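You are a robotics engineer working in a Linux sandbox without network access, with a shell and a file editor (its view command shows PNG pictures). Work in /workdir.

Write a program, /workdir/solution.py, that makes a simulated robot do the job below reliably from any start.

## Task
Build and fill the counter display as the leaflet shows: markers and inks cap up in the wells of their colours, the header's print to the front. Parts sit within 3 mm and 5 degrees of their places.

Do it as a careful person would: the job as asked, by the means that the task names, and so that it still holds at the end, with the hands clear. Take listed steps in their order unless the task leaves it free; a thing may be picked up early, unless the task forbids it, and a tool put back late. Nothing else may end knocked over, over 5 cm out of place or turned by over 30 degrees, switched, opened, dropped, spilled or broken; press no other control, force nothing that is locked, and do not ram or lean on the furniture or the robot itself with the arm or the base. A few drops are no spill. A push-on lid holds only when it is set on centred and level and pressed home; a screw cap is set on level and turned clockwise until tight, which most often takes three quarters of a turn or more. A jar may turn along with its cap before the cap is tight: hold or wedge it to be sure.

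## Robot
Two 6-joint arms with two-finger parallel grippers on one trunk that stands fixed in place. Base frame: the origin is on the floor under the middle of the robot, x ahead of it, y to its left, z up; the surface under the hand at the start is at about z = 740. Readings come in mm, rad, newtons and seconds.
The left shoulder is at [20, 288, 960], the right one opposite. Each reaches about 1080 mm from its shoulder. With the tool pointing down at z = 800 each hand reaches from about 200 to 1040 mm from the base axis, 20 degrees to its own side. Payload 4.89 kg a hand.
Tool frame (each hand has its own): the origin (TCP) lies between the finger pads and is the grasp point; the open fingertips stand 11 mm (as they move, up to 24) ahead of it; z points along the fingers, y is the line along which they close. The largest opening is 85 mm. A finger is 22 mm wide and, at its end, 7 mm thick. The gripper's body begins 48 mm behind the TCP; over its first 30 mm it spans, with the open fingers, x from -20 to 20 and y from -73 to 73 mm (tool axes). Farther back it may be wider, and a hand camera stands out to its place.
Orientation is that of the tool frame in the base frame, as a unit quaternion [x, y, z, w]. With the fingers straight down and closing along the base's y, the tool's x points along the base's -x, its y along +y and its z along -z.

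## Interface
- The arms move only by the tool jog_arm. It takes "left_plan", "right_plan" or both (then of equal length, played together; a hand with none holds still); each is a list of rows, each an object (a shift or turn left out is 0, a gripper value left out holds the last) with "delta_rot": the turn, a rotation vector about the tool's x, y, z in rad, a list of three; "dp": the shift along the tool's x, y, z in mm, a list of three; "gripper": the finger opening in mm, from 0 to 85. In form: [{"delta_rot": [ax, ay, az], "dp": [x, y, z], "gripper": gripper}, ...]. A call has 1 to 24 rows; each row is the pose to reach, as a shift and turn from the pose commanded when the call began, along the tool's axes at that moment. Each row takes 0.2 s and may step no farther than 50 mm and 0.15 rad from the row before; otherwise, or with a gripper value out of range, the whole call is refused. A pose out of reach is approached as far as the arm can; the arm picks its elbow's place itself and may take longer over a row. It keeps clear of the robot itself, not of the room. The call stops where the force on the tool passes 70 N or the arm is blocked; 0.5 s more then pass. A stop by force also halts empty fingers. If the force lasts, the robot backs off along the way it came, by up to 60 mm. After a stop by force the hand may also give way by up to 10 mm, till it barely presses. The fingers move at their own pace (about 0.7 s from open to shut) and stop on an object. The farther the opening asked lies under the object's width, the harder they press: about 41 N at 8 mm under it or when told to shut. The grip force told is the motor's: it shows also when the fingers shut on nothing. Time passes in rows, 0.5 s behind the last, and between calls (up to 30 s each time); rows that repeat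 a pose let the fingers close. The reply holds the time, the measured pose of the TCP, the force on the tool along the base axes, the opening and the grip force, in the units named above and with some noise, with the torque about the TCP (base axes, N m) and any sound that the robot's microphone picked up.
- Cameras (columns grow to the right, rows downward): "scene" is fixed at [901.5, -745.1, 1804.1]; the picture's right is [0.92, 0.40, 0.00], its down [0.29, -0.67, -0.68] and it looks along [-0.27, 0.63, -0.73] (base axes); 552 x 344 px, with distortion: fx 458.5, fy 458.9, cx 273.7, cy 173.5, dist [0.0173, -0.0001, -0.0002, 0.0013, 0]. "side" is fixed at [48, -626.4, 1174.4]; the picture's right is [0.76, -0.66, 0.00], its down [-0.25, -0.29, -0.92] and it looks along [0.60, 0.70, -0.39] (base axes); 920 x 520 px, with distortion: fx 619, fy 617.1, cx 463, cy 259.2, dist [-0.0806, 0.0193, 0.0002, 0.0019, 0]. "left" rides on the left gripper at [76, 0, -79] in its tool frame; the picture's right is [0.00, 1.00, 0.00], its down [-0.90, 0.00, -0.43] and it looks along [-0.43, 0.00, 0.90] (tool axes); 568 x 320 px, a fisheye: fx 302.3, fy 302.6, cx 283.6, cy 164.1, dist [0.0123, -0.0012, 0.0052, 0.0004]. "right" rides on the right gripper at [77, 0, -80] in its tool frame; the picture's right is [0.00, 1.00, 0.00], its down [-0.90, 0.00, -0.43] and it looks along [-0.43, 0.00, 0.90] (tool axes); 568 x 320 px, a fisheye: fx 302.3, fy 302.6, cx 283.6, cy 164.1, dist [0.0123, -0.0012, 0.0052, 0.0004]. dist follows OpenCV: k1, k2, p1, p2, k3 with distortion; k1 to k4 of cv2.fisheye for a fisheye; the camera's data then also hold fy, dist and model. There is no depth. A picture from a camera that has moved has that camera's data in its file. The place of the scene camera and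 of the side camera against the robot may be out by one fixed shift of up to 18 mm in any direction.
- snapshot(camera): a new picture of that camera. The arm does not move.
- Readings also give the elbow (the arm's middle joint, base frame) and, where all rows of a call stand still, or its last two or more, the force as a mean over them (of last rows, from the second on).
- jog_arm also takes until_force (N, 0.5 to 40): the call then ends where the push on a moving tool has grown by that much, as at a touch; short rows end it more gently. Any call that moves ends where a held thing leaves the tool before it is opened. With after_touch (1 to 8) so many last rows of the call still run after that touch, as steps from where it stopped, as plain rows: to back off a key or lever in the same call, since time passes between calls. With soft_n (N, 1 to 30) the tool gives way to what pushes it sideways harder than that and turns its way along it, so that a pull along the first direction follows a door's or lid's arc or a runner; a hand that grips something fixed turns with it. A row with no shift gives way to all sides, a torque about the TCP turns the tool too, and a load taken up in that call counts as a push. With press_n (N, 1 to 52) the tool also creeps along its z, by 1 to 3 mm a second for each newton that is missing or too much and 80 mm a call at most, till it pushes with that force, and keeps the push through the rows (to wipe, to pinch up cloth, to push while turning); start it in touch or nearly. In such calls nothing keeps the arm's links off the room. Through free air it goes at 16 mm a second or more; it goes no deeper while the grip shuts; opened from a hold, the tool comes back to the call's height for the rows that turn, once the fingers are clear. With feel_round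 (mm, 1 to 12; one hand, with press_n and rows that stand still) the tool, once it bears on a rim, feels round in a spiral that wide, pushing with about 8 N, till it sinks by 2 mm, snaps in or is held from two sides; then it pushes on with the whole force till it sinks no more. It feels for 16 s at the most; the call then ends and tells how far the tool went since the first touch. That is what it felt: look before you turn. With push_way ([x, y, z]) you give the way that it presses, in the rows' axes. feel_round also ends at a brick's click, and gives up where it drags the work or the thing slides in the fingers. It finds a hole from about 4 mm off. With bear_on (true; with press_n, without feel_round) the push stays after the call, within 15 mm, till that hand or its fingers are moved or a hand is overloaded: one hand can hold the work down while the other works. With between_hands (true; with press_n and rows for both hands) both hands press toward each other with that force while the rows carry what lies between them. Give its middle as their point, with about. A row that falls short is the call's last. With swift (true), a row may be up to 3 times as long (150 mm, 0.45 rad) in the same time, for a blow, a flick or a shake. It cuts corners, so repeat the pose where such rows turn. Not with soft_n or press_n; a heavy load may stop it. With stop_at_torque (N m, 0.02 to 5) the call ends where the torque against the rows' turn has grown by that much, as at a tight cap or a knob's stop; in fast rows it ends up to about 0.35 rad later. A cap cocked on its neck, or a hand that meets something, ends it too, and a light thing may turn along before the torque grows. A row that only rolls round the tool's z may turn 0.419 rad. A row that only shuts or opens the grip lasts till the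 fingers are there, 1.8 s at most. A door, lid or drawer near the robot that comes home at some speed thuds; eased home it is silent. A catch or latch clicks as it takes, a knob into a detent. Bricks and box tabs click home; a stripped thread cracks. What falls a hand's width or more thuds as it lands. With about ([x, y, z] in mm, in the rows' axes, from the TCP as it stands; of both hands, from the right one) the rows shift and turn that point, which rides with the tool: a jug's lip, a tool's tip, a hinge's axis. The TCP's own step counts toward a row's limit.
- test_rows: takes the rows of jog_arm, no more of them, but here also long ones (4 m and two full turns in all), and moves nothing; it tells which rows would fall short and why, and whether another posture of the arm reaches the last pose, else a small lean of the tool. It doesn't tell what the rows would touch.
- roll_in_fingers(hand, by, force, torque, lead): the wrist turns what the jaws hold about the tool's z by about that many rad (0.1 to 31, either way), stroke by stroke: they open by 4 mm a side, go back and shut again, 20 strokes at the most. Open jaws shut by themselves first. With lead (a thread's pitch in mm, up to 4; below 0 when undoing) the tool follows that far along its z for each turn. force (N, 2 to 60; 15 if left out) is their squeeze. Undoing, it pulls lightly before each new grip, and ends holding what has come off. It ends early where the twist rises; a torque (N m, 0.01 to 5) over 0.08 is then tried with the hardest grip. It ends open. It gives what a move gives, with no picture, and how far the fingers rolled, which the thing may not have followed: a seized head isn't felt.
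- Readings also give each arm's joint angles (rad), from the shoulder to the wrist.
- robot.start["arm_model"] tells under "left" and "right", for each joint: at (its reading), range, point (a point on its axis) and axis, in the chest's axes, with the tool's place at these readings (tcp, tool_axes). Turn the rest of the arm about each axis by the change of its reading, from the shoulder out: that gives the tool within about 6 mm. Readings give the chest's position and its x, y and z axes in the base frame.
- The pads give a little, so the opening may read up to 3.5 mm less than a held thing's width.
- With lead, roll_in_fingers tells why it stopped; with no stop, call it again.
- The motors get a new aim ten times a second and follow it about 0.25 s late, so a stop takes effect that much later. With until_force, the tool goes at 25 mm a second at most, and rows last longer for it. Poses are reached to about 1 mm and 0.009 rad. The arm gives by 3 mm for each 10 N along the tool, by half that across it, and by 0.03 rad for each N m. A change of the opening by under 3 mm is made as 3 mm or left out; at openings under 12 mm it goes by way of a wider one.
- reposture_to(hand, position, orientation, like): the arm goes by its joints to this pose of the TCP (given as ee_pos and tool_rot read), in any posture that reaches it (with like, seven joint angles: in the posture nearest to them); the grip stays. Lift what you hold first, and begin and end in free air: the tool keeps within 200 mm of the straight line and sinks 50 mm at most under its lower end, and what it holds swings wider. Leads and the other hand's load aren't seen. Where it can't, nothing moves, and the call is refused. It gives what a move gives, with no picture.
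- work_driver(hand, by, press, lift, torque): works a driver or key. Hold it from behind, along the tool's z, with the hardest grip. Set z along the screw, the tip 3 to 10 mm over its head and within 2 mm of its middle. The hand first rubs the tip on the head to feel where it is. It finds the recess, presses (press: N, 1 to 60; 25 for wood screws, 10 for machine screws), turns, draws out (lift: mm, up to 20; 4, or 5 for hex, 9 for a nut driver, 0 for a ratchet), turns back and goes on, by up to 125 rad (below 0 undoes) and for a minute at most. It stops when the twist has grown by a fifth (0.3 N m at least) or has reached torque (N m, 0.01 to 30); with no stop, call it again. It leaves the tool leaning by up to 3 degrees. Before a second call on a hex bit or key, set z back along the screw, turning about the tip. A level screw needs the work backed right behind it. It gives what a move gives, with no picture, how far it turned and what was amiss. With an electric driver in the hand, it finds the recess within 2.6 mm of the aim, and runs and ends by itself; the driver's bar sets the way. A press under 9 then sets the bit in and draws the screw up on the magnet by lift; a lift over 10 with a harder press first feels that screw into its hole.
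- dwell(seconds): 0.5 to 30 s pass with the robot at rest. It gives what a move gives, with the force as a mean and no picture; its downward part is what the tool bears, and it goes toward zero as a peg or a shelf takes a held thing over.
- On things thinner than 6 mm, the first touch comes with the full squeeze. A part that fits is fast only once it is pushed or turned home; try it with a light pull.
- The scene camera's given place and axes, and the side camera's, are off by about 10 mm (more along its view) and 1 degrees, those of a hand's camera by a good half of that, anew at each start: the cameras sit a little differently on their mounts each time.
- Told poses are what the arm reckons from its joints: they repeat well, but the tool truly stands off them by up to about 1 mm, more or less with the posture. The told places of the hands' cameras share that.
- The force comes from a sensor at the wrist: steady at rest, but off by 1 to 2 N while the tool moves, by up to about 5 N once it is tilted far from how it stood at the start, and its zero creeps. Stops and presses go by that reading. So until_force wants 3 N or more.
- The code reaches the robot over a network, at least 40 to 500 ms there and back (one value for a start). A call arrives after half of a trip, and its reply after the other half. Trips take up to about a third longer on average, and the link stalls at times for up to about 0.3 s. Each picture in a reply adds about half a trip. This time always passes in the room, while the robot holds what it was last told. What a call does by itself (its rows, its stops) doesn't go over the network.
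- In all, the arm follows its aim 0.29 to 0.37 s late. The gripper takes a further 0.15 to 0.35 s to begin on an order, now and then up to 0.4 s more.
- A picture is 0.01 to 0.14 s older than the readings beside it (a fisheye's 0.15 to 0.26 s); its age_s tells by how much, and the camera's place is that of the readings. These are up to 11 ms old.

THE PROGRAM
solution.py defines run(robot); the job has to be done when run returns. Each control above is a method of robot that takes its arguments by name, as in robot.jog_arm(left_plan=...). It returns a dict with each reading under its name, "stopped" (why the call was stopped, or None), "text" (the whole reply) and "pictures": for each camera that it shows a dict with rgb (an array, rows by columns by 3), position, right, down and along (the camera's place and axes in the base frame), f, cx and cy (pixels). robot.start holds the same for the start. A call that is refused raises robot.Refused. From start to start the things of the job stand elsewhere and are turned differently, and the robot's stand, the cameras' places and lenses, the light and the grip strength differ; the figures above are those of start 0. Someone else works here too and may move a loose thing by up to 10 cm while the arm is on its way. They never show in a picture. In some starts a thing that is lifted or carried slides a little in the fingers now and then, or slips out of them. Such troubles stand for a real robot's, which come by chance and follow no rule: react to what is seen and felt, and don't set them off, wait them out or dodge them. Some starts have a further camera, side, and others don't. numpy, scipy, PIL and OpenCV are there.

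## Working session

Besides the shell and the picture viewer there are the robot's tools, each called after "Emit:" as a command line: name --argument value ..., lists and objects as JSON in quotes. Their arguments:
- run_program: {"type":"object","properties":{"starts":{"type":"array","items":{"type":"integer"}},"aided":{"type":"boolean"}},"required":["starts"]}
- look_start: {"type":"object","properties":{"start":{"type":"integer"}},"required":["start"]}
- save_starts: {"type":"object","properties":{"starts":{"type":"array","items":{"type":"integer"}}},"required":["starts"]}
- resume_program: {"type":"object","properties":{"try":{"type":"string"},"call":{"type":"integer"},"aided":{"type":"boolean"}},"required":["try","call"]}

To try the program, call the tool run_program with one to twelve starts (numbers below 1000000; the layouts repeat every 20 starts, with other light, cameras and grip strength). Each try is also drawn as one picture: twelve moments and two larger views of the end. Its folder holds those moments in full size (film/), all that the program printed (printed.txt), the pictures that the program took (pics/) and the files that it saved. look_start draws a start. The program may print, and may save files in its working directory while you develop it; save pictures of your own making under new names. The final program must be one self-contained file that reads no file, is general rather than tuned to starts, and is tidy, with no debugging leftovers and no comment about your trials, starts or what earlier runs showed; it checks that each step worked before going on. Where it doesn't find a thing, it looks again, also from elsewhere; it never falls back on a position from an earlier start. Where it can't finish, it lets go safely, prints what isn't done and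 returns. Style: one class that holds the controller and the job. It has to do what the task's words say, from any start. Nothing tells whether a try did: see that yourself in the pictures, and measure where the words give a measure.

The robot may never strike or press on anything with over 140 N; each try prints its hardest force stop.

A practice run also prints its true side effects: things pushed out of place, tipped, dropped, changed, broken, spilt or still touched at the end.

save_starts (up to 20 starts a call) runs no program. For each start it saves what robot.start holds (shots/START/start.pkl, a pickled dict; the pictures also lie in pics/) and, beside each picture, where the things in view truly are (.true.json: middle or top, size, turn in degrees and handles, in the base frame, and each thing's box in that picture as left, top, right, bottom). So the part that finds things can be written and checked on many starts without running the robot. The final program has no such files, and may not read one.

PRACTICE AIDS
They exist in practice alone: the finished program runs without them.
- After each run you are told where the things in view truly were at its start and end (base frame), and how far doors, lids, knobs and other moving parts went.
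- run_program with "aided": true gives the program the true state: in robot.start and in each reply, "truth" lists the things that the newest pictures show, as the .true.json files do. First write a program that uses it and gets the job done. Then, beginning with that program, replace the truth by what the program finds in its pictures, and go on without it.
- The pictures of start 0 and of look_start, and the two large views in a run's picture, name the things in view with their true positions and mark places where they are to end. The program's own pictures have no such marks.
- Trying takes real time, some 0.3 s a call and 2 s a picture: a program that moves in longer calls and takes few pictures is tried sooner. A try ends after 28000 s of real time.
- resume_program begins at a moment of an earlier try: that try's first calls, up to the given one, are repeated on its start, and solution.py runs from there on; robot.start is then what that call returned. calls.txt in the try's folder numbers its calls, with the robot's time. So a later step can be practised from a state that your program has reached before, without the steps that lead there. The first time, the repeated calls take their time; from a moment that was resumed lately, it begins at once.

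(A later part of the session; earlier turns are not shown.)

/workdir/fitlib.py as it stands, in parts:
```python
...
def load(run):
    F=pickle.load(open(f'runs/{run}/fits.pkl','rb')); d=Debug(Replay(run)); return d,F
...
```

```bash
cd /workdir && sed -n 1,270p src/d_job.py
```

```text
    # ------------------------------------------------------------ knowing where things are

    def set_base(self, pose):
        for part in self.parts:
            if part.placed:
                part.pose = pose @ inverse(self.base.pose) @ part.pose
        self.base.pose = pose

    def fit_base(self, view, start, sigma):
        """The base's pose in a view, fitted with the parts in it as they stand at start."""
        known = self.base.pose
        self.set_base(start)
        found = self.fit(self.base, [view], start, sigma, reaches=(9, 6, 4, 2.5, 2))
        self.set_base(start if known is None else known)
        return found

    def find_base(self, hand):
        """Finds the base anywhere on the table. Returns the view and the pose fitted in it."""
        self.park(OTHER[hand])
        bridge = self.parts[2]
        for y, yaw in product((0, 150, -150), (0, -40, 40)):
            view = self.look(hand, (480, y, TABLE_Z), yaw * SIDE[hand], 18, 440)
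            if view is None:
                continue
            starts = self.base_guesses(view)
            if bridge.placed:
                stance = frame((0, 0, TABLE_Z + BRIDGE_SEAT))
                starts += [pose @ frame(yaw=spin) @ inverse(bridge.goal)
                           for pose, spin in product(self.guesses(bridge, [view], stance)[:8], bridge.spins)]
            found = max((self.fit_base(view, start, spread((10, 10, 15), (1, 1, 4))) for start in starts),
                        key=lambda fit: fit.merit)
            if found.share > 0.72 and found.count > 80:
                self.set_base(frame((*found.pose[:2, 3], TABLE_Z), yaw_of(found.pose)))
                return view, found.pose
        raise RuntimeError("the base is not to be seen")

    def calibrate(self, hand):
        """Measures how a hand's camera sits, from views of the base all round."""
        for _ in range(3):
            sightings = [self.find_base(hand)]
            for yaw, pitch, away in ((0, 15, 340), (-70, -5, 350), (-130, 15, 330), (-30, -15, 400), (60, 20, 330)):
                self.mount[hand], pose, _ = self.solve_mount(sightings)
                view = self.look(hand, apply(pose, BASE_TOP * UP), yaw * SIDE[hand], pitch, away)
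                if view is not None:
                    found = self.fit_base(view, pose, spread((10, 10, 15), (1, 1, 4)))
                    if found.share > 0.7:
                        sightings.append((view, found.pose))
            self.mount[hand], pose, worst = self.solve_mount(sightings)
            if len(sightings) > 4 and worst < 0.9:
                return self.set_base(pose)
            self.mount[hand] = np.eye(4)
        raise RuntimeError(f"the {hand} camera's views of the base don't agree")

    def find_leaflet(self, hand):
        """Finds the leaflet's stand behind the base, so that the hands keep off it."""
        spot = self.base.pose[:3, 3] + (230, 0, 40)
        views = [view for yaw in (-25, 25) if (view := self.look(hand, spot, yaw, -10, 560))]
        if views:
            self.leaflet = self.leaflet_block(views)

    def track_base(self, views):
        """Follows the base in the first view that shows it, and lines the others up with that one.

        Returns the views; none at all if the base isn't about where it was.
        """
        lined_up, tracked = [], False
        for view in views:
            level = frame((*self.base.pose[:2, 3], TABLE_Z), yaw_of(self.base.pose))
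            found = self.fit_base(view, level, spread((4, 4, 0.7), (0.1, 0.1, 2)))
            if found.share > 0.62 and found.count > 40:
                if tracked:
                    view = Record(**{**vars(view), "pose": self.base.pose @ inverse(found.pose) @ view.pose})
                else:
                    self.set_base(found.pose)
                tracked = True
            lined_up.append(view)
        return lined_up if tracked else []

    def find(self, part, anywhere=False):
        """Looks for a part round where it was last seen, or its like, and then all over the table."""
        if len(self.wide_views) > 1 and not anywhere and self.search(part, self.wide_views, False):
            return
        like = [other.seen for other in self.parts if other.kind == part.kind and other.seen is not None]
        first = part.seen if part.seen is not None else np.mean(like or [(540, 300 * SIDE[part.hand], 0)], axis=0)
        others = sorted(product((380, 620), (-400, -130, 130, 400)), key=lambda p: np.linalg.norm(first[:2] - p))
        for x, y in [first[:2]] + others:
            hand = self.hand_for(part, y)
            self.park(OTHER[hand])
            self.wide_views = []
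            for yaw, pitch in ((0, -5), (-45, 10), (35, 10), (-90, 15)):
                view = self.look(hand, (x, y, TABLE_Z + 50), yaw * SIDE[hand], pitch, 400)
                if view is None:
                    continue
                self.wide_views = self.wide_views[-2:] + [view]
                if len(self.wide_views) < 2:
                    continue
                if anywhere and self.confirm(part, self.track_base(self.wide_views) or self.wide_views):
                    return
                if self.search(part, self.wide_views, anywhere or len(self.wide_views) > 2):
                    return
        raise RuntimeError(f"the {part.name} is not to be seen")

    def follow(self, part, view):
        """Brings a loose part's pose up to date from a near view. The header shows only edge-on."""
        views, middle = [view], apply(part.pose, (0, 0, 0 if part.hidden else part.grip[0] / 2))
        if part.kind == "header":
            sigma = spread((0.3, 4, 0.5), (1, 0.2, 3))
        elif part.hidden:
            sigma = spread((4, 4, 0.5), (0.15, 0.15, 3))
        else:
            views, sigma = self.wide_views + views, spread((4, 4, 1.5), (2, 2, 3))
        found = self.best_fit(part, views, [part.pose], sigma, frame(middle, yaw_of(part.pose)))
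        if found is None:
            raise RuntimeError("it is not where it was")
        part.pose, part.seen = found.pose, found.pose[:3, 3]
        if self.load:
            self.load.in_hand = inverse(self.tool(self.load.hand)) @ found.pose

    def measure_grip(self, views):
        """Fits how the held part sits in the fingers. Returns the fit.

        The part may have slid down, and one that has met a rim may have pivoted between the pads.
        """
        load, tool = self.load, self.tool(self.load.hand)
        axes, gripped = frame(tool[:3, 3], yaw_of(tool @ DOWN)), tool @ load.gripped
        pivots = load.knocked and len(views) > 1
        sigma = spread((2 if len(views) > 1 else 0.4, 1.5, 2), (0.2, 4 if pivots else 0.4, 0.5))
        starts = [axes @ frame(pitch=pitch) @ inverse(axes) @ raised(gripped, -load.slid)
                  for pitch in ((0, -3, 3) if pivots else (0,))]
        found = self.best_fit(load.part, views, starts, sigma, axes)
        if load.part.kind != "header" or len(views) > 1:
            other = self.best_fit(load.part, views, [raised(gripped, -slide) for slide in range(0, 44, 4)], sigma, axes)
            if other and other.share > 0.5 and other.count > 40 and (not found or other.merit > 1.15 * found.merit):
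                found = other
        if found:
            load.in_hand, load.part.pose = inverse(tool) @ found.pose, found.pose
            load.slid = gripped[2, 3] - found.pose[2, 3]
            if pivots:
                load.gripped = inverse(tool) @ raised(found.pose, load.slid)
        return found

    def centre_camera(self):
        """Trims a camera's mount until the held part shows midway between the fingers.

        Far things stay where they show, since the mount was measured on those.
        """
        load, near, far = self.load, 110, 370
        off = apply(load.in_hand, (0, 0, load.part.grip[0]))[1]
        turn = 0.7 * np.clip(off, -2, 2) / (far - near)
        self.mount[load.hand] = self.mount[load.hand] @ twist(np.array([-far * turn, 0, 0, 0, turn, 0]))

    def confirm(self, part, views):
        """Whether the views show a part seated in its place rather than caught above it."""
        part.hidden, goal = 0, self.base.pose @ part.goal
        leans = np.linspace(-2.4, 2.4, 7) if part.kind == "header" else [0]
        seated = self.best_fit(part, views, [goal @ frame(roll=lean) for lean in leans],
                               spread((0.8, 0.8, 3), (1.5, 1.5, 0.7)))
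        if seated is None:
            return False
        caught = part.kind != "header" and self.best_fit(part, views, [raised(goal, rise) for rise in (9, 18)],
                                                         spread((4, 4, 2), (4, 4, 2)))
        if caught and caught.share > seated.share and caught.pose[2, 3] > goal[2, 3] + 7:
            return False
        off = inverse(goal) @ seated.pose
        if np.linalg.norm(off[:2, 3]) < 2.7 and abs(off[2, 3]) < 5 and angle(off[:3, 2], UP) < 4:
            part.pose, part.placed = seated.pose, True
        return part.placed

    # ------------------------------------------------------------ choosing grips

    @staticmethod
    def hand_for(part, y):
        return part.hand if y * SIDE[part.hand] > -130 else OTHER[part.hand]

    def best_pose(self, hand, part, poses, shunned=()):
        """Of tool poses, the one in reach with the most room, the least turn of the wrist and not near a shunned one."""
        body, obstacles, holders = skin(hand_model(part.opening)), self.obstacles(hand, part), self.holders()
        ranked = []
        for pose in poses:
            turn = abs(self.coordinates(hand, pose)[3] - self.middle_yaw(hand, pose))
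            points = np.vstack([apply(pose, body), apply(raised(pose, 30), body)])
            if turn < 170 and abs(pose[2, 1]) < 0.2 and (gap := self.clearance(points, obstacles, 10)) > 0:
                repeats = sum(np.linalg.norm((pose - other)[:3, 3]) < 8 for other in shunned)
                cost = 10 - self.clearance(points, holders, gap) + (turn / 80) ** 2 + 8 * repeats
                ranked.append(Record(pose=pose, cost=cost))
        ranked.sort(key=lambda option: option.cost)
        return next((option for option in ranked if self.reachable(hand, option.pose)), None)

    def best_seat(self, hand, part, in_hand):
        """The best tool pose that puts a held part in its place."""
        goal = self.base.pose @ part.goal
        return self.best_pose(hand, part, [goal @ frame(yaw=spin) @ inverse(in_hand) for spin in part.spins])

    @staticmethod
    def kept_above(floor, part, tool):
        """A tool pose, raised until the fingers that have closed on a part are clear of a height."""
        fingers = np.vstack([piece.corners for piece in hand_model(part.width)[4:]])
        return raised(tool, max(0, max(floor, TABLE_Z) + 1.5 - apply(tool, fingers)[:, 2].min()))

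    def best_grasp(self, hand, part):
        """The tool pose with which an upright part can best be both taken and put in its place."""
        height, yaws, favoured = part.grip
        floor, options = part.pose[2, 3] - (20 if part.hidden else 0), []
        for order, pitch in enumerate((0, -10, 10, 20, -20, 40)):
            for yaw in yaws:
                hold = frame((0, 0, height), yaw, favoured + pitch) @ DOWN
                grasp = self.best_pose(hand, part, [self.kept_above(floor, part, part.pose @ frame(yaw=spin) @ hold)
                                                    for spin in part.spins])
                seat = grasp and self.best_seat(hand, part, self.in_hand(part, grasp.pose))
                if seat:
                    options.append(Record(pose=grasp.pose, cost=grasp.cost + seat.cost + order))
            if any(option.cost < 12 + order for option in options):
                break
        return min(options, key=lambda option: option.cost, default=None)

    def best_pick(self, hand, part):
        """The best tool pose across a lying part, near enough to its foot to leave room for the other hand."""
        heading = np.degrees(np.arctan2(part.pose[1, 2], part.pose[0, 2]))
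        points = apply(part.pose, np.outer(np.arange(part.grip[0] - 40, 8, -20), UP))
        for pitches in ((0,), (-18, 18), (-35, 35)):
            poses = [self.kept_above(point[2] - part.lying[2, 3], part, frame(point, heading + turn, pitch) @ DOWN)
                     for point, turn, pitch in product(points, (0, 180), pitches)]
            if pick := self.best_pose(hand, part, poses, self.picks):
                self.picks.append(pick.pose)
                return pick

    def choose(self, part, planner):
        """The first hand for which a planner finds a tool pose on a part, and that pose."""
        first = self.hand_for(part, part.pose[1, 3])
        for hand in (first, OTHER[first]):
            self.park(OTHER[hand])
            if option := planner(hand, part):
                return hand, option.pose
        raise RuntimeError("there is no room to take it")

    @staticmethod
    def in_hand(part, tool):
        return inverse(tool) @ spun(part, part.pose, tool[:3, 1])

    # ------------------------------------------------------------ taking and placing

    def grip(self, part, hand, grasp):
        """Closes a hand on a part, looking again on the way down."""
        planned = self.in_hand(part, grasp)

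        def look_again():
            self.follow(part, self.snapshot(hand))
            pose = spun(part, part.pose, grasp[:3, 1])
            if part.kind == "header":
                # Gripped at a lean, it would bind in its slot.
                pose = pose @ frame(roll=-np.degrees(pose[2, 1]))
            return pose @ inverse(planned)

        self.set_fingers(hand, part.opening)
        self.travel(hand, raised(grasp, 110))
        for rise in (48, 0):
            target = raised(look_again(), rise)
            self.line_up(hand, target)
            if self.move(hand, target, step=5, touch=7) and self.tool(hand)[2, 3] > target[2, 3] + 3:
                raise RuntimeError("the fingers met something")
        target, free_force = look_again(), self.force(hand)
        if np.linalg.norm((target - self.tool(hand))[:2, 3]) > 4:
            raise RuntimeError("it has moved")
        self.wide_views = []
        self.set_fingers(hand, max(0, part.width - 9))
        if not max(1, part.width - 5) < self.opening(hand) < part.width + 4:
            raise RuntimeError("the fingers did not close on it")
        # The pads have centred and squared the part; the rest of the miss stays.
        miss = untwist(inverse(target) @ self.tool(hand)) * (1, 0, 1, 0, 1, 0)
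        in_hand = inverse(twist(miss)) @ planned
```

```bash
cd /workdir && sed -n 270,520p src/d_job.py
```

```text
        in_hand = inverse(twist(miss)) @ planned
        self.load = Record(hand=hand, part=part, gripped=in_hand, in_hand=in_hand, slid=0.0, knocked=False,
                           origin=self.tool(hand) @ in_hand, opening=self.opening(hand), free_force=free_force)
        part.hidden = 0

    def lift(self):
        """Draws the held part out of its holder, giving way sideways where it binds."""
        load, hand = self.load, self.load.hand
        for _ in range(5):
            push = (self.force(hand) - load.free_force) * (1, 1, 0)
            if np.linalg.norm(push) > 1.5:
                self.move(hand, frame(1.5 * unit(push) + 0.15 * push) @ self.tool(hand))
            load.origin = at_height(self.tool(hand) @ load.in_hand, load.origin[2, 3])
            if not self.move(hand, raised(load.origin, 40) @ inverse(load.in_hand), step=5, touch=15):
                break
        else:
            raise RuntimeError("it sticks in its holder")

    def stand_up(self, part):
        """Picks up a lying part, turns it upright in the air and passes it to the other hand."""
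        giver, pick = self.choose(part, self.best_pick)
        self.grip(part, giver, pick)
        self.lift()
        x, _, z = self.load.in_hand[:3, 2]
        pitch = np.clip(np.degrees(np.arctan2(x, -z)), -100, 100)
        # The hand points away from its shoulder, which keeps the wrist clear of its straight posture.
        offer = self.best_pose(giver, part, [
            frame((460, -60 * SIDE[giver], SAFE_Z - 20), 180 * (pitch > 0) - SIDE[giver] * heading, pitch) @ DOWN
            for heading in (15, 45, 75)])
        if offer is None:
            raise RuntimeError("it can't be turned upright")
        self.travel(giver, offer.pose)
        self.move(giver, offer.pose, step=15)
        grasp = self.best_grasp(OTHER[giver], part)
        if grasp is None:
            raise RuntimeError("the other hand can't take it over")
        self.grip(part, OTHER[giver], grasp.pose)
        self.load.knocked = True
        if part.home is not None:
            self.load.origin = spun(part, part.home, part.pose[:3, 1])
        self.set_fingers(giver, part.opening)
        self.move(giver, self.tool(giver) @ frame((0, 0, -120)), step=15)
        self.park(giver)

    def take(self, part):
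        """Gets a part upright into a hand."""
        if part.lying is not None and part.pose[2, 2] < 0.8:
            return self.stand_up(part)
        self.grip(part, *self.choose(part, self.best_grasp))
        self.lift()
        found = self.measure_grip([self.snapshot(self.load.hand)])
        if self.load.slid > 12:
            raise RuntimeError("it has slid in the fingers")
        if found and found.share > 0.55:
            self.centre_camera()

    def release(self):
        """Opens the fingers and draws the hand up. Returns a view from before and one from after that."""
        load, self.load = self.load, None
        self.set_fingers(load.hand, load.part.opening)
        near = self.snapshot(load.hand)
        load.part.seen, load.part.pose = load.part.pose[:3, 3], None
        self.move(load.hand, raised(self.tool(load.hand), 55), step=12)
        return [near, self.snapshot(load.hand)]

    def lower(self, target):
        """Lowers the held part until it bears. A marker pivots between the pads under more than a light push."""
        step, touch = (1.5, 6) if self.load.part.kind == "marker" else (2.5, 13)
        self.move(self.load.hand, target, step, touch)

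    def put_back(self):
        """Sets the held part down where it was taken from."""
        load, hand = self.load, self.load.hand
        home = load.origin @ inverse(load.in_hand)
        if np.linalg.norm((home - self.tool(hand))[:2, 3]) > 25:
            self.travel(hand, raised(home, 60))
        for offset in OFFSETS:
            target = frame(offset) @ home
            self.line_up(hand, target, load.in_hand[:3, 3])
            self.lower(raised(target, -4))
            if self.tool(hand)[2, 3] < target[2, 3] + 6 or offset == OFFSETS[-1]:
                break
            self.move(hand, raised(self.tool(hand), 7), step=4)
        self.release()

    def post_watcher(self, hand):
        """Sets the other hand's camera where it sees the held part from the side."""
        watcher, goal = OTHER[hand], self.base.pose @ self.load.part.goal
        yaws = [-SIDE[watcher] * yaw for yaw in (30, 50, 70, 90, 110, 130)]
        across = {yaw: abs(np.sin(np.radians(yaw - yaw_of(self.tool(hand))))) for yaw in yaws}
        for yaw, pitch in product(sorted(yaws, key=across.get, reverse=True), (-28, -15)):
            if self.look(watcher, apply(goal, 60 * UP), yaw, pitch, 450) is not None:
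                return [watcher]
        return []

    def sight(self, cameras):
        """Measures the base and the held part in the same pictures. False if the base has moved off."""
        views = self.track_base([self.snapshot(camera) for camera in cameras])
        if views:
            self.measure_grip(views)
        return bool(views)

    def withdraw(self, rise, free_force):
        """Draws the held part back after a miss. If the base comes along, sets it down and lets go."""
        hand = self.load.hand
        self.move(hand, raised(self.tool(hand), rise), step=4)
        if self.force(hand)[2] < free_force - 2:
            self.move(hand, raised(self.tool(hand), -rise - 8), step=2.5, touch=20)
            self.release()
            raise RuntimeError("it has jammed")

    def insert(self, spin, cameras):
        """Lowers the held part into its place, feeling for the opening. False if the base has moved off."""
        load, hand, part = self.load, self.load.hand, self.load.part

        def seat():
            return self.base.pose @ part.goal @ spin @ inverse(load.in_hand)

        def height():
            return self.tool(hand)[2, 3] - seat()[2, 3]

        if not self.sight(cameras):
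            return False
        rim = part.rims[-1]
        self.line_up(hand, seat(), load.in_hand[:3, 3])
        self.move(hand, raised(seat(), rim + 5), step=5, touch=8)
        for attempt, offset in enumerate(OFFSETS[:1] + OFFSETS):
            if not self.sight(cameras):
                return False
            if height() < rim + 2:
                self.move(hand, raised(self.tool(hand), rim + 5 - height()), step=4)
            target = seat() @ frame(offset)
            self.line_up(hand, target, load.in_hand[:3, 3])
            free_force = self.force(hand)[2]
            self.lower(raised(target, -6 - max(0, load.slid)))
            # A marker would only pivot in the fingers if it were moved round on a rim.
            if height() > 4 and attempt and part.kind != "marker":
                self.feel_for_opening(hand)
            if height() < 4:
                return True
            rim = min((rim for rim in part.rims if rim > height() - 5), default=height())
            self.withdraw(max(5, rim + 6 - height()), free_force)
            load.knocked = True
            if len(cameras) == 1:
                cameras = cameras + self.post_watcher(hand)
        raise RuntimeError("it does not go in")

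    def place(self):
        """Carries the held part over its place, seats it, lets go and checks it."""
        load, hand, part = self.load, self.load.hand, self.load.part
        for attempt in range(3):
            seat = self.best_seat(hand, part, load.in_hand)
            if seat is None:
                raise RuntimeError("there is no room to put it in")
            goal = self.base.pose @ part.goal
            tops = [apply(other.pose, other.skin)[:, 2].max() for other in self.parts if other.placed]
            hover = raised(seat.pose, max(tops, default=TABLE_Z + BASE_TOP) + 35 - goal[2, 3])
            self.travel(hand, hover)
            if self.tool(hand)[2, 3] > hover[2, 3] + 20:
                self.move(hand, hover, step=12)
            cameras = [hand] + (self.post_watcher(hand) if attempt or load.knocked or part.kind == "header" else [])
            if self.insert(inverse(goal) @ seat.pose @ load.in_hand, cameras):
                break
            self.move(hand, raised(self.tool(hand), 80), step=10)
            self.find_base(OTHER[hand])
            self.park(OTHER[hand])
        else:
            raise RuntimeError("the base does not stay put")
        self.let_go(1)

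    def let_go(self, side):
        """Releases the seated part and checks it.

        The header tips against a wall of its slot, and tips least if its foot is at that same
        wall: so it is first shifted to one side (1 or -1).
        """
        hand, part = self.load.hand, self.load.part
        self.track_base([self.snapshot(hand)])
        if part.kind == "header":
            target = self.base.pose @ part.goal @ frame((0, 2.5 * side, 0)) @ inverse(self.load.in_hand)
            self.move(hand, raised(self.tool(hand), 8), step=4)
            self.line_up(hand, target)
            self.move(hand, raised(self.tool(hand), -14), step=2, touch=6)
        if not self.confirm(part, self.release()):
            raise RuntimeError("it does not show in its place")

    def straighten(self, part):
        """Takes hold of the placed header again as long as it leans too far in its slot."""
        for side in (-1, 1, -1):
            if abs((inverse(self.base.pose) @ part.pose)[1, 2]) > np.radians(1.25):
                part.placed = False
                self.grip(part, *self.choose(part, self.best_grasp))
                self.let_go(side)

    # ------------------------------------------------------------ the job

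    def clear_hands(self):
        """After a mishap: sets down what is held, opens the fingers a little and draws the hands up."""
        if self.load:
            free = OTHER[self.load.hand]
            self.set_fingers(free, max(self.opening(free), self.load.part.opening))
            self.park(free)
            self.put_back()
        for hand in SIDE:
            if self.tool(hand)[2, 3] < SAFE_Z - 5:
                self.set_fingers(hand, min(85, self.opening(hand) + 16))
                self.move(hand, at_height(self.tool(hand), SAFE_Z), step=15)

    def install(self, part):
        """Brings one part to its place, looking for it anew after whatever goes wrong."""
        for attempt in range(6):
            try:
                if attempt:
                    self.clear_hands()
                    part.pose, part.placed = None, False
                    self.find(part, anywhere=True)
                if not part.placed:
                    self.take(part)
                    self.place()
                if part.kind == "header":
                    self.straighten(part)
                return
            except (RuntimeError, self.robot.Refused) as trouble:
                print(f"{part.name}: {trouble}")
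        raise RuntimeError(f"the {part.name} could not be put in")

    def build(self):
        try:
            for hand in ("right", "left"):
                self.calibrate(hand)
                if self.leaflet is None:
                    self.find_leaflet(hand)
                self.wide_views = []
                for part in sorted(self.parts, key=lambda part: part.kind == "cheek"):
                    if part.hand == hand:
                        self.find(part)
            for part in self.parts:
                self.install(part)
        except (RuntimeError, self.robot.Refused) as trouble:
            print(f"Stopped: {trouble}")
        for step in (self.clear_hands, lambda: self.park("right"), lambda: self.park("left")):
            try:
                step()
            except (RuntimeError, self.robot.Refused) as trouble:
                print(f"While clearing the hands: {trouble}")
        missing = [part.name for part in self.parts if not part.placed]
        print(f"Not done: {', '.join(missing)}" if missing else "The display is built and filled.")


def run(robot):
    DisplayBuilder(robot).build()
```

```bash
cd /workdir && ls runs | tail -12; for r in runs/016_*; do echo == $r; cat $r/printed.txt | cut -c1-200 | head -40; done; cat calls.py
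```

```text
015_start103
015_start107
015_start116
015_start119
015_start122
015_start126
016_start116
016_start119
016_start129
016_start131
016_start133
016_start138
== runs/016_start116
first cheek tries 1 push3
DROP bridge mid ([441.0, 230.0, 743.0], 0)
bridge: it slipped out of the fingers
bridge: the fingers met something
bridge: the fingers met something
bridge: the fingers met something
bridge: the fingers met something
bridge: the fingers met something
Stopped: the bridge could not be put in
Not done: bridge, black marker, blue marker, green marker, orange marker, red marker, purple marker, black ink, blue ink, red ink, header
== runs/016_start119
DROP first cheek mid ([406.0, -14.0, 767.0], 90)
first cheek: it slipped out of the fingers
first cheek tries 1 standup
bridge tries 1 slid4
black marker tries 1 slid-3
DROP red marker mid ([486.0, -207.0, 749.0], 90)
red marker: it slipped out of the fingers
red marker: it can't be turned upright
red marker: the right arm fell short (stopped in row 11 (right hand): the arm was blocked (forearm on something outside); the commanded pose is now the measured one)
red marker: it can't be turned upright
red marker: it can't be turned upright
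red marker: the right arm fell short (stopped in row 12 (right hand): the arm was blocked (forearm on something outside); the commanded pose is now the measured one)
GAVE UP red marker
DROP purple marker mid ([440.0, -154.0, 808.0], 0)
purple marker: it slipped out of the fingers
DROP black ink mid ([349.0, -232.0, 755.0], 90)
black ink: it slipped out of the fingers
header tries 1 slid30 lean0.4
Not done: red marker
== runs/016_start129
DROP bridge mid ([386.0, 207.0, 743.0], 0)
bridge: it slipped out of the fingers
bridge: there is no room to take it
bridge: there is no room to take it
bridge: there is no room to take it
bridge: there is no room to take it
bridge: there is no room to take it
Stopped: the bridge could not be put in
Not done: bridge, black marker, blue marker, green marker, orange marker, red marker, purple marker, black ink, blue ink, red ink, header
== runs/016_start131
DROP second cheek mid ([564.0, -20.0, 767.0], 90)
second cheek: it slipped out of the fingers
second cheek: it can't be turned upright
second cheek: the left arm fell short (out of reach)
second cheek: the left arm fell short (out of reach)
second cheek: the left arm fell short (out of reach)
second cheek: the left arm fell short (out of reach)
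Stopped: the second cheek could not be put in
While clearing the hands: the left arm fell short (out of reach)
While clearing the hands: the left arm fell short (out of reach)
Not done: second cheek, bridge, black marker, blue marker, green marker, orange marker, red marker, purple marker, black ink, blue ink, red ink, header
== runs/016_start133
DROP second cheek mid ([676.0, 59.0, 743.0], 90)
second cheek: it slipped out of the fingers
second cheek tries 1 standup
DROP green marker mid ([568.0, -136.0, 765.0], 75)
green marker: it slipped out of the fingers
green marker: it can't be turned upright
green marker: it can't be turned upright
green marker: it can't be turned upright
green marker: it can't be turned upright
green marker: it can't be turned upright
GAVE UP green marker
DROP purple marker mid ([520.0, -183.0, 767.0], 104)
purple marker: it slipped out of the fingers
purple marker: it can't be turned upright
purple marker: it can't be turned upright
purple marker: it can't be turned upright
purple marker: the fingers met something
purple marker: it can't be turned upright
GAVE UP purple marker
DROP red ink mid ([510.0, -238.0, 760.0], 88)
red ink: it slipped out of the fingers
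red ink: the fingers met something
red ink: the fingers met something
red ink tries 5 standup standup standup feel-17 feel-0 slid3 feel0
header tries 1 lean1.0
Not done: green marker, purple marker
== runs/016_start138
DROP first cheek mid ([470.0, 305.0, 783.0], 0)
first cheek: it slipped out of the fingers
first cheek: it can't be turned upright
first cheek: the other hand can't take it over
first cheek: it slipped out of the fingers
first cheek: the fingers met something
first cheek: the fingers met something
Stopped: the first cheek could not be put in
Not done: first cheek, second cheek, bridge, black marker, blue marker, green marker, orange marker, red marker, purple marker, black ink, blue ink, red ink, header
"""calls.py RUN a b: the calls in a range."""
import pickle,sys,numpy as np
from scipy.spatial.transform import Rotation as R
np.set_printoptions(suppress=True,linewidth=200)
L=pickle.load(open(f'runs/{sys.argv[1]}/log.pkl','rb'))
for i in range(int(sys.argv[2]),min(len(L),int(sys.argv[3]))):
    n,kw,r=L[i]; h='left' if 'left_plan' in kw or kw.get('hand')=='left' else 'right'
    if n=='test_rows': print(i,'test',h,len(kw[h+'_plan']),r.get('text','')[:330].replace('\n',' | '))
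    elif n!='snapshot':
        y,ro,p=R.from_matrix(R.from_quat(r[h+'_tool_rot']).as_matrix()@np.diag([-1,1,-1])).as_euler('ZXY',degrees=True)
        print(i,h,len(kw.get(h+'_plan',[])),np.round(r[h+'_ee_pos']),np.round([y,p,ro]),r[h+'_opening'],np.round(r[h+'_joint angles'],1),np.round(r[h+'_contact_force']),(r['stopped'] or '')[:90])
```

```bash
cd /workdir && grep -n -E "DROP|grasp|INSTALL|CLEAR" runs/016_start119/trace.txt | sed -n 1,60p | cut -c1-140
```

```text
32:[78 99s] INSTALL first cheek
33:[80 99s]   grasp left [470. 204. 800.  -0. -10.  -0.]
41:[98 141s] DROP mid [378.  22. 900.]
42:[101 147s] CLEAR
58:[115 163s]   grasp left [396.   7. 786. -66.   0.   0.]
63:[136 210s]   grasp right [ 473.  -73. 1061.  -45.  -10.    0.]
82:[179 272s] INSTALL second cheek
83:[183 278s]   grasp left [470. 294. 800.  -0. -10.   0.]
104:[213 325s] INSTALL bridge
105:[215 325s]   grasp left [330. 254. 768. -90.   0.   0.]
126:[244 365s] INSTALL black marker
127:[248 372s]   grasp right [ 512. -338.  860.  -45.   -0.    0.]
148:[280 427s] INSTALL blue marker
149:[282 427s]   grasp right [ 458. -393.  860.  -45.   -0.   -0.]
170:[316 482s] INSTALL green marker
171:[318 482s]   grasp right [ 457. -284.  860.   44.   -0.    0.]
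192:[353 538s] INSTALL orange marker
193:[355 538s]   grasp right [ 513. -393.  860.  -15.   -0.   -0.]
214:[393 597s] INSTALL red marker
215:[395 597s]   grasp right [ 512. -283.  860.   -1.   -0.    0.]
223:[415 626s] DROP mid [ 430.  -74. 1032.]
224:[418 632s] CLEAR
240:[432 645s]   grasp right [ 523. -169.  765.   46.    0.    0.]
245:[452 690s] CLEAR
259:[473 718s]   grasp right [ 508. -183.  765.   45.    0.    0.]
264:[494 775s] CLEAR
281:[524 846s]   grasp right [ 490. -194.  766.   45.    0.    0.]
286:[541 886s] CLEAR
300:[562 915s]   grasp right [ 477. -208.  766.   46.    0.    0.]
305:[578 951s] CLEAR
322:[599 979s]   grasp right [ 517. -163.  765.   46.    0.    0.]
327:[617 1030s] CLEAR
329:[636 1091s] INSTALL purple marker
330:[638 1091s]   grasp right [ 457. -338.  860.   -0.   -0.   -0.]
338:[656 1118s] DROP mid [ 439. -154. 1032.]
339:[659 1124s] CLEAR
350:[674 1137s]   grasp right [ 440. -153.  855.   16.   -0.    0.]
371:[706 1201s] INSTALL black ink
372:[717 1201s]   grasp right [ 338. -429.  796.  -80.  -15.   -0.]
380:[739 1239s] DROP mid [ 359. -242.  967.]
381:[742 1245s] CLEAR
406:[777 1414s] INSTALL blue ink
407:[779 1414s]   grasp right [ 365. -312.  796.  -15.  -15.   -0.]
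428:[815 1478s] INSTALL red ink
429:[831 1478s]   grasp right [ 351. -371.  796.  -55.  -15.   -0.]
450:[863 1534s] INSTALL header
451:[869 1542s]   grasp left [517. 250. 926.  90.  -0.  -1.]
473:[914 1610s] CLEAR
```

```bash
cd /workdir && python calls.py 016_start119 115 160 | cut -c1-200; echo; python calls.py 016_start119 432 497 | cut -c1-330
```

```text
115 left 1 [ 348.   53. 1083.] [-45.  10.  -0.] 64.0 [ 0.6  0.   0.   1.7  1.5  1.6 -0.2] [ 0. -1. -0.] 
116 left 1 [ 348.   53. 1083.] [-45.  10.  -0.] 64.0 [ 0.6  0.   0.   1.7  1.5  1.6 -0.2] [ 0. -1. -0.] 
117 left 5 [ 397.    7. 1084.] [-66.  -0.   0.] 64.0 [ 0.6  0.1  0.   1.7  1.7  1.6 -0.5] [1. 0. 0.] 
119 left 21 [397.   7. 983.] [-65.  -0.   0.] 64.0 [ 0.6  0.1  0.   1.8  2.   1.6 -0.5] [ 0. -0.  1.] 
120 left 21 [397.   7. 884.] [-66.  -0.   0.] 64.0 [ 0.6  0.3  0.   2.   2.2  1.6 -0.5] [ 0. -0.  0.] 
121 left 11 [396.   7. 833.] [-66.  -0.   0.] 64.0 [ 0.6  0.3  0.   2.   2.4  1.6 -0.5] [ 0. -0.  1.] 
123 left 2 [398.   8. 833.] [-66.  -0.  -1.] 64.0 [ 0.6  0.3  0.   2.   2.4  1.6 -0.5] [ 0. -0.  0.] 
124 left 2 [397.   7. 834.] [-66.  -1.   0.] 64.0 [ 0.6  0.3  0.   2.   2.4  1.6 -0.5] [ 0. -1.  0.] 
125 left 11 [397.   7. 786.] [-66.  -1.  -0.] 64.0 [ 0.6  0.4  0.   2.1  2.5  1.6 -0.5] [ 0. -0.  0.] 
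127 left 1 [397.   7. 786.] [-66.  -1.  -0.] 50.0 [ 0.6  0.4  0.   2.1  2.5  1.6 -0.5] [ 0. -1.  0.] 
128 left 1 [397.   7. 786.] [-66.  -1.  -0.] 50.0 [ 0.6  0.4  0.   2.1  2.5  1.6 -0.5] [ 0. -1.  0.] 
129 left 10 [397.   7. 826.] [-66.  -1.  -0.] 50.0 [ 0.6  0.4  0.   2.   2.4  1.6 -0.5] [ 0. -1. -1.] 
130 test left 4 every row is in reach
131 left 8 [ 397.    7. 1021.] [-66.  -1.  -0.] 50.0 [ 0.6  0.1  0.   1.8  1.9  1.6 -0.5] [ 0. -0. -1.] 
132 left 15 [ 460.  -60. 1020.] [-45. -91.  -0.] 50.0 [0.6 0.7 0.  2.2 4.5 1.4 0. ] [2. 2. 0.] 
133 left 2 [ 460.  -60. 1020.] [-45. -92.   0.] 50.0 [0.6 0.7 0.  2.2 4.5 1.4 0. ] [ 2.  1. -0.] 
134 test right 4 every row is in reach
135 test right 4 every row is in reach
136 right 1 [ 381. -431. 1082.] [ 0. -0.  0.] 64.4 [-0.5 -0.5  0.   2.1  1.6  1.6 -0.5] [ 1. -1. -1.] 
137 right 1 [ 381. -431. 1082.] [ 0. -0.  0.] 64.4 [-0.5 -0.5  0.   2.1  1.6  1.6 -0.5] [ 1. -1. -0.] 
138 right 4 [ 381. -430. 1171.] [ 0. -0.  0.] 64.4 [-0.5 -0.5  0.   1.9  1.4  1.6 -0.5] [ 0. -1. -0.] 
139 right 10 [ 474.  -73. 1170.] [-45. -11.   0.] 64.4 [0.5 0.1 0.  1.5 1.6 1.7 1.3] [ 0. -1. -0.] 
141 right 2 [ 472.  -72. 1170.] [-44. -11.  -0.] 64.4 [0.5 0.1 0.  1.5 1.6 1.8 1.3] [ 0. -1. -1.] 
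142 right 14 [ 472.  -72. 1108.] [-44. -10.   0.] 64.0 [0.5 0.1 0.  1.6 1.7 1.7 1.3] [ 0. -0.  0.] 
144 right 2 [ 472.  -72. 1108.] [-45. -11.  -0.] 64.4 [0.5 0.1 0.  1.6 1.7 1.8 1.3] [ 0. -1. -0.] 
145 right 11 [ 472.  -71. 1060.] [-44. -11.  -0.] 64.0 [0.5 0.1 0.  1.7 1.8 1.8 1.3] [ 0. -2. -0.] 
147 right 1 [ 471.  -71. 1060.] [-44. -11.  -1.] 50.0 [0.5 0.1 0.  1.7 1.8 1.8 1.3] [-1. -2.  0.] 
148 right 1 [ 471.  -71. 1060.] [-44. -11.  -1.] 50.0 [0.5 0.1 0.  1.7 1.8 1.8 1.3] [-1. -2.  0.] 
149 left 1 [ 460.  -60. 1020.] [-45. -92.   0.] 64.0 [0.6 0.7 0.  2.2 4.5 1.4 0. ] [ 2.  1. -0.] 
150 left 1 [ 460.  -60. 1020.] [-45. -92.   0.] 64.0 [0.6 0.7 0.  2.2 4.5 1.4 0. ] [ 2.  1. -1.] 
151 left 9 [ 380.   19. 1017.] [-45. -92.   0.] 64.0 [0.5 0.6 0.  2.5 4.8 1.3 0. ] [ 2.  2. -0.] 
152 left 8 [ 381.   18. 1200.] [-45. -91.  -0.] 64.0 [ 0.5 -0.1  0.   2.5  4.   1.3  0. ] [ 2.  1. -0.] 
153 left 19 [ 380.  431. 1201.] [-0. -0.  0.] 64.0 [-0.5 -0.5  0.   1.8  1.3  1.6 -0.5] [ 0.  0. -0.] 
154 test right 4 every row is in reach
155 right 14 [ 300. -133. 1060.] [ 52. -10.  -0.] 50.0 [ 0.5 -0.4  0.   2.2  1.9  1.5 -0.5] [ 0. -1. -0.] 
156 right 19 [ 299. -132.  855.] [ 52. -10.   0.] 50.0 [ 0.5 -0.1  0.   2.6  2.6  1.5 -0.5] [ 0. -1. -0.] 
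157 test left 4 every row is in reach
158 left 13 [  78.   -3. 1201.] [-30. -28.   0.] 64.0 [ 1.4 -0.3  0.   1.8  1.8  2.   0.8] [1. 2. 0.] 
159 left 5 [  80.   -3. 1040.] [-30. -28.   0.] 64.0 [ 1.4 -0.3  0.   2.2  2.3  1.9  0.8] [ 1.  1. -0.] 

432 right 1 [ 400. -105. 1083.] [45. 10.  0.] 33.9 [ 0.5 -0.   0.   1.7  1.5  1.6 -0.3] [ 0.  0. -1.] 
433 right 1 [ 400. -105. 1083.] [45. 10.  0.] 33.9 [ 0.5 -0.   0.   1.7  1.5  1.6 -0.3] [ 0.  0. -2.] 
434 right 5 [ 523. -170. 1083.] [46. -0.  0.] 33.9 [ 0.2  0.1  0.   1.7  1.7  1.6 -0.6] [ 0. -0. -1.] 
436 right 21 [ 523. -169.  984.] [46. -0.  0.] 33.9 [ 0.2  0.1  0.   1.9  2.   1.6 -0.6] [ 0. -0. -1.] 
437 right 21 [ 522. -170.  887.] [46.  1. -0.] 33.9 [ 0.2  0.2  0.   2.   2.2  1.6 -0.6] [ 0.  0. -1.] 
438 right 16 [ 524. -170.  812.] [45.  0.  0.] 33.9 [ 0.2  0.4  0.   2.1  2.4  1.6 -0.6] [ 1.  0. -1.] 
440 right 2 [ 523. -170.  812.] [46.  1. -0.] 33.9 [ 0.2  0.4  0.   2.1  2.4  1.6 -0.6] [ 0. -0. -1.] 
441 right 2 [ 522. -171.  812.] [45.  1. -0.] 33.9 [ 0.2  0.4  0.   2.1  2.4  1.6 -0.6] [ 1.  0. -1.] 
442 right 2 [ 523. -171.  812.] [45.  1. -0.] 33.9 [ 0.2  0.4  0.   2.1  2.4  1.6 -0.5] [ 1.  0. -1.] 
443 right 2 [ 522. -170.  812.] [46.  1. -0.] 33.9 [ 0.2  0.4  0.   2.1  2.4  1.6 -0.6] [ 0. -0. -1.] 
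444 right 11 [ 523. -171.  765.] [46.  1. -0.] 33.9 [ 0.2  0.5  0.   2.1  2.6  1.6 -0.6] [ 1. -0. -0.] 
446 right 1 [ 523. -171.  765.] [45.  1. -0.] 17.1 [ 0.2  0.5  0.   2.1  2.6  1.6 -0.5] [ 1. -0. -1.] 
447 right 1 [ 523. -171.  765.] [45.  1. -0.] 17.1 [ 0.2  0.5  0.   2.1  2.6  1.6 -0.5] [ 1. -0. -1.] 
448 right 10 [ 522. -171.  804.] [45.  1. -0.] 17.1 [ 0.2  0.4  0.   2.1  2.5  1.6 -0.5] [ 0. -0. -2.] 
449 test right 6 right hand would fall short: row 5, 6 (row 5: joint 6 at its end (1 is at the shoulder); short by 5.0 mm and 0.07 rad; another posture of the arm reaches the last pose)
450 test right 7 right hand would fall short: row 6, 7 (row 6: joint 6 at its end (1 is at the shoulder); short by 4.0 mm and 0.087 rad; another posture of the arm reaches the last pose)
451 test right 7 right hand would fall short: row 6, 7 (row 6: joint 6 at its end (1 is at the shoulder); short by 9.0 mm and 0.14 rad; another posture of the arm reaches the last pose)
452 right 21 [ 523. -171.  775.] [45.  1. -0.] 17.1 [ 0.2  0.5  0.   2.1  2.5  1.6 -0.5] [ 0. -0. -2.] 
453 right 11 [ 522. -170.  765.] [45.  1. -0.] 17.1 [ 0.2  0.5  0.   2.1  2.6  1.6 -0.5] [ 1.  0. -1.] stopped in row 11 (right hand): the force on the tool changed by as much as was asked; the
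454 right 1 [ 522. -170.  765.] [45.  1. -0.] 33.9 [ 0.2  0.5  0.   2.1  2.6  1.6 -0.5] [ 0. -0. -1.] 
455 right 1 [ 522. -170.  765.] [45.  1. -0.] 33.9 [ 0.2  0.5  0.   2.1  2.6  1.6 -0.5] [ 0. -0. -1.] 
457 right 6 [ 522. -171.  819.] [45.  1. -0.] 33.9 [ 0.2  0.4  0.   2.1  2.4  1.6 -0.5] [ 1. -0. -2.] 
459 right 1 [ 522. -171.  819.] [45.  1. -0.] 50.0 [ 0.2  0.4  0.   2.1  2.4  1.6 -0.5] [ 1. -0. -2.] 
460 right 1 [ 522. -171.  819.] [45.  1. -0.] 50.0 [ 0.2  0.4  0.   2.1  2.4  1.6 -0.5] [ 1. -0. -1.] 
461 right 16 [ 522. -171. 1040.] [45.  1. -0.] 50.0 [ 0.2  0.1  0.   1.8  1.8  1.6 -0.5] [ 0.  0. -2.] 
462 test right 3 every row is in reach
463 right 2 [ 522. -171. 1062.] [45.  1. -0.] 50.0 [ 0.2  0.1  0.   1.7  1.8  1.6 -0.5] [ 1. -0. -2.] 
464 right 8 [ 415. -160. 1062.] [ 0. -5.  0.] 50.0 [ 0.3 -0.2  0.   2.   1.9  1.6  0.3] [ 1.  0. -1.] 
465 right 1 [ 415. -160. 1062.] [-0. -5.  0.] 85.0 [ 0.3 -0.2  0.   2.   1.9  1.6  0.3] [ 1. -0. -1.] 
466 right 1 [ 415. -160. 1062.] [-0. -5.  0.] 85.0 [ 0.3 -0.2  0.   2.   1.9  1.6  0.3] [ 1. -0. -1.] 
468 test right 4 every row is in reach
469 right 2 [ 415. -161. 1084.] [-0. -5.  0.] 85.0 [ 0.3 -0.2  0.   1.9  1.8  1.6  0.3] [ 1. -0. -2.] 
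470 right 9 [ 504. -191. 1083.] [45. 10.  0.] 85.0 [ 0.2  0.1  0.   1.6  1.5  1.7 -0.5] [ 0.  0. -2.] 
472 test right 3 every row is in reach
473 right 1 [ 504. -191. 1083.] [45. 10.  0.] 33.9 [ 0.2  0.1  0.   1.6  1.5  1.7 -0.5] [ 0.  0. -2.] 
474 right 1 [ 504. -191. 1083.] [45. 10.  0.] 33.9 [ 0.2  0.1  0.   1.6  1.5  1.7 -0.5] [ 0.  0. -2.] 
475 right 3 [ 508. -183. 1083.] [45.  0. -0.] 33.9 [ 0.2  0.   0.   1.7  1.7  1.6 -0.6] [ 0. -0. -1.] 
477 right 21 [ 508. -183.  985.] [45. -0. -0.] 33.9 [ 0.2  0.1  0.   1.9  2.   1.6 -0.6] [ 0.  0. -1.] 
478 right 21 [ 508. -183.  886.] [45.  0.  0.] 33.9 [ 0.2  0.2  0.   2.1  2.2  1.6 -0.6] [ 1.  0. -2.] 
479 right 16 [ 508. -183.  813.] [45. -0. -0.] 33.9 [ 0.2  0.3  0.   2.1  2.5  1.6 -0.6] [ 1.  0. -1.] 
481 right 2 [ 508. -184.  813.] [45.  0.  0.] 33.9 [ 0.2  0.3  0.   2.1  2.5  1.6 -0.6] [ 1.  1. -1.] 
482 right 2 [ 507. -183.  813.] [45.  0.  0.] 33.9 [ 0.2  0.3  0.   2.1  2.5  1.6 -0.6] [ 1.  0. -1.] 
483 right 2 [ 508. -184.  813.] [45.  1. -0.] 33.9 [ 0.2  0.3  0.   2.1  2.5  1.6 -0.6] [ 1.  0. -2.] 
484 right 2 [ 507. -183.  813.] [45.  0.  0.] 33.9 [ 0.2  0.3  0.   2.1  2.5  1.6 -0.6] [ 1.  0. -1.] 
485 right 11 [ 508. -183.  766.] [45.  0.  0.] 33.9 [ 0.2  0.5  0.   2.1  2.6  1.6 -0.6] [ 1. -0. -1.] 
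487 right 1 [ 508. -184.  765.] [45.  0.  0.] 17.1 [ 0.2  0.5  0.   2.1  2.6  1.6 -0.6] [ 1.  0. -1.] 
488 right 1 [ 508. -184.  765.] [45.  0.  0.] 17.1 [ 0.2  0.5  0.   2.1  2.6  1.6 -0.6] [ 1.  0. -2.] 
489 right 10 [ 508. -184.  805.] [45.  0.  0.] 17.1 [ 0.2  0.4  0.   2.1  2.5  1.6 -0.6] [ 1.  0. -2.] 
490 test right 6 every row is in reach
491 right 9 [ 508. -183. 1020.] [45.  0.  0.] 17.1 [ 0.2  0.   0.   1.8  1.9  1.6 -0.6] [ 1.  0. -2.] 
492 right 21 [ 477.  -21. 1020.] [-55.  60.   0.] 17.1 [0.2 0.3 0.  1.7 1.4 0.7 0.8] [ 2.  0. -2.] 
493 right 11 [ 460.   50. 1022.] [-99.  86.   0.] 17.1 [0.2 0.6 0.  2.1 4.1 0.4 3. ] [ 2. -3. -2.] stopped in row 11 (right hand): the arm was blocked (forearm on something outside); the co
494 right 21 [ 493. -111. 1022.] [-0. 27.  0.] 17.1 [0.3 0.3 0.  1.5 1.3 1.4 0.3] [ 1.  2. -3.] 
495 right 10 [ 508. -183. 1021.] [45.  1. -0.] 17.1 [ 0.2  0.   0.   1.8  1.9  1.6 -0.6] [ 0.  0. -2.] 
496 right 21 [ 508. -183.  991.] [45.  1. -0.] 17.1 [ 0.2  0.1  0.   1.9  2.   1.6 -0.6] [ 1.  0. -2.] 
```

```bash
cd /workdir && python - <<'E'
import pickle
L=pickle.load(open('runs/016_start119/log.pkl','rb'))
import pprint; pprint.pprint(L[0][2]['arm_model'],width=200)
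E
```

```text
{'left': {'at': [0.47002, 0.36111, 0.0, 1.46555, 1.82684, 1.5708, 0.47106],
          'axis': [[0.0, 0.0, -1.0], [0.4528, 0.8916, 0.0], [0.0, 0.0, 0.0], [0.4528, 0.8916, 0.0], [-0.4528, -0.8916, 0.0], [0.8916, -0.4528, 0.0003], [-0.0002, 0.0002, 1.0]],
          'point': [[60.0, 420.0, 0.0], [-2.5, 297.0, 0.0], [-2.5, 297.0, 0.0], [190.7, 345.8, 397.6], [528.8, 174.0, 298.4], [471.3, 60.8, 298.4], [560.5, 15.5, 198.5]],
          'range': [[-2.96706, 2.96706], [-1.65806, 1.95477], [0.0, 0.0], [0.03491, 2.86234], [-1.15192, 4.76475], [-2.96706, 2.96706], [-3.05433, 3.05433]],
          'slides': [False, False, False, False, False, False, False],
          'tcp': [560.5, 15.5, 56.4],
          'tool_axes': [[-1.0, -0.001, -0.0002], [-0.001, 1.0, -0.0002], [0.0002, -0.0002, -1.0]]},
 'right': {'at': [-0.35919, -0.29496, 0.0, 2.06333, 1.76819, 1.57027, -0.35884],
           'axis': [[0.0, 0.0, 1.0], [0.3514, 0.9362, 0.0], [0.0, 0.0, 0.0], [0.3514, 0.9362, 0.0], [-0.3514, -0.9362, 0.0], [-0.9362, 0.3514, 0.0002], [0.0, 0.0005, -1.0]],
           'point': [[60.0, -420.0, 0.0], [108.5, -290.8, 0.0], [108.5, -290.8, 0.0], [-53.2, -370.0, 406.6], [306.7, -505.1, 329.7], [351.3, -386.2, 329.7], [444.9, -421.3, 229.7]],
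           'range': [[-2.96706, 2.96706], [-1.65806, 1.95477], [0.0, 0.0], [0.03491, 2.86234], [-1.15192, 4.76475], [-2.96706, 2.96706], [-3.05433, 3.05433]],
           'slides': [False, False, False, False, False, False, False],
           'tcp': [444.9, -421.2, 87.6],
           'tool_axes': [[-1.0, 0.0002, 0.0], [0.0002, 1.0, 0.0005], [0.0, 0.0005, -1.0]]}}
```

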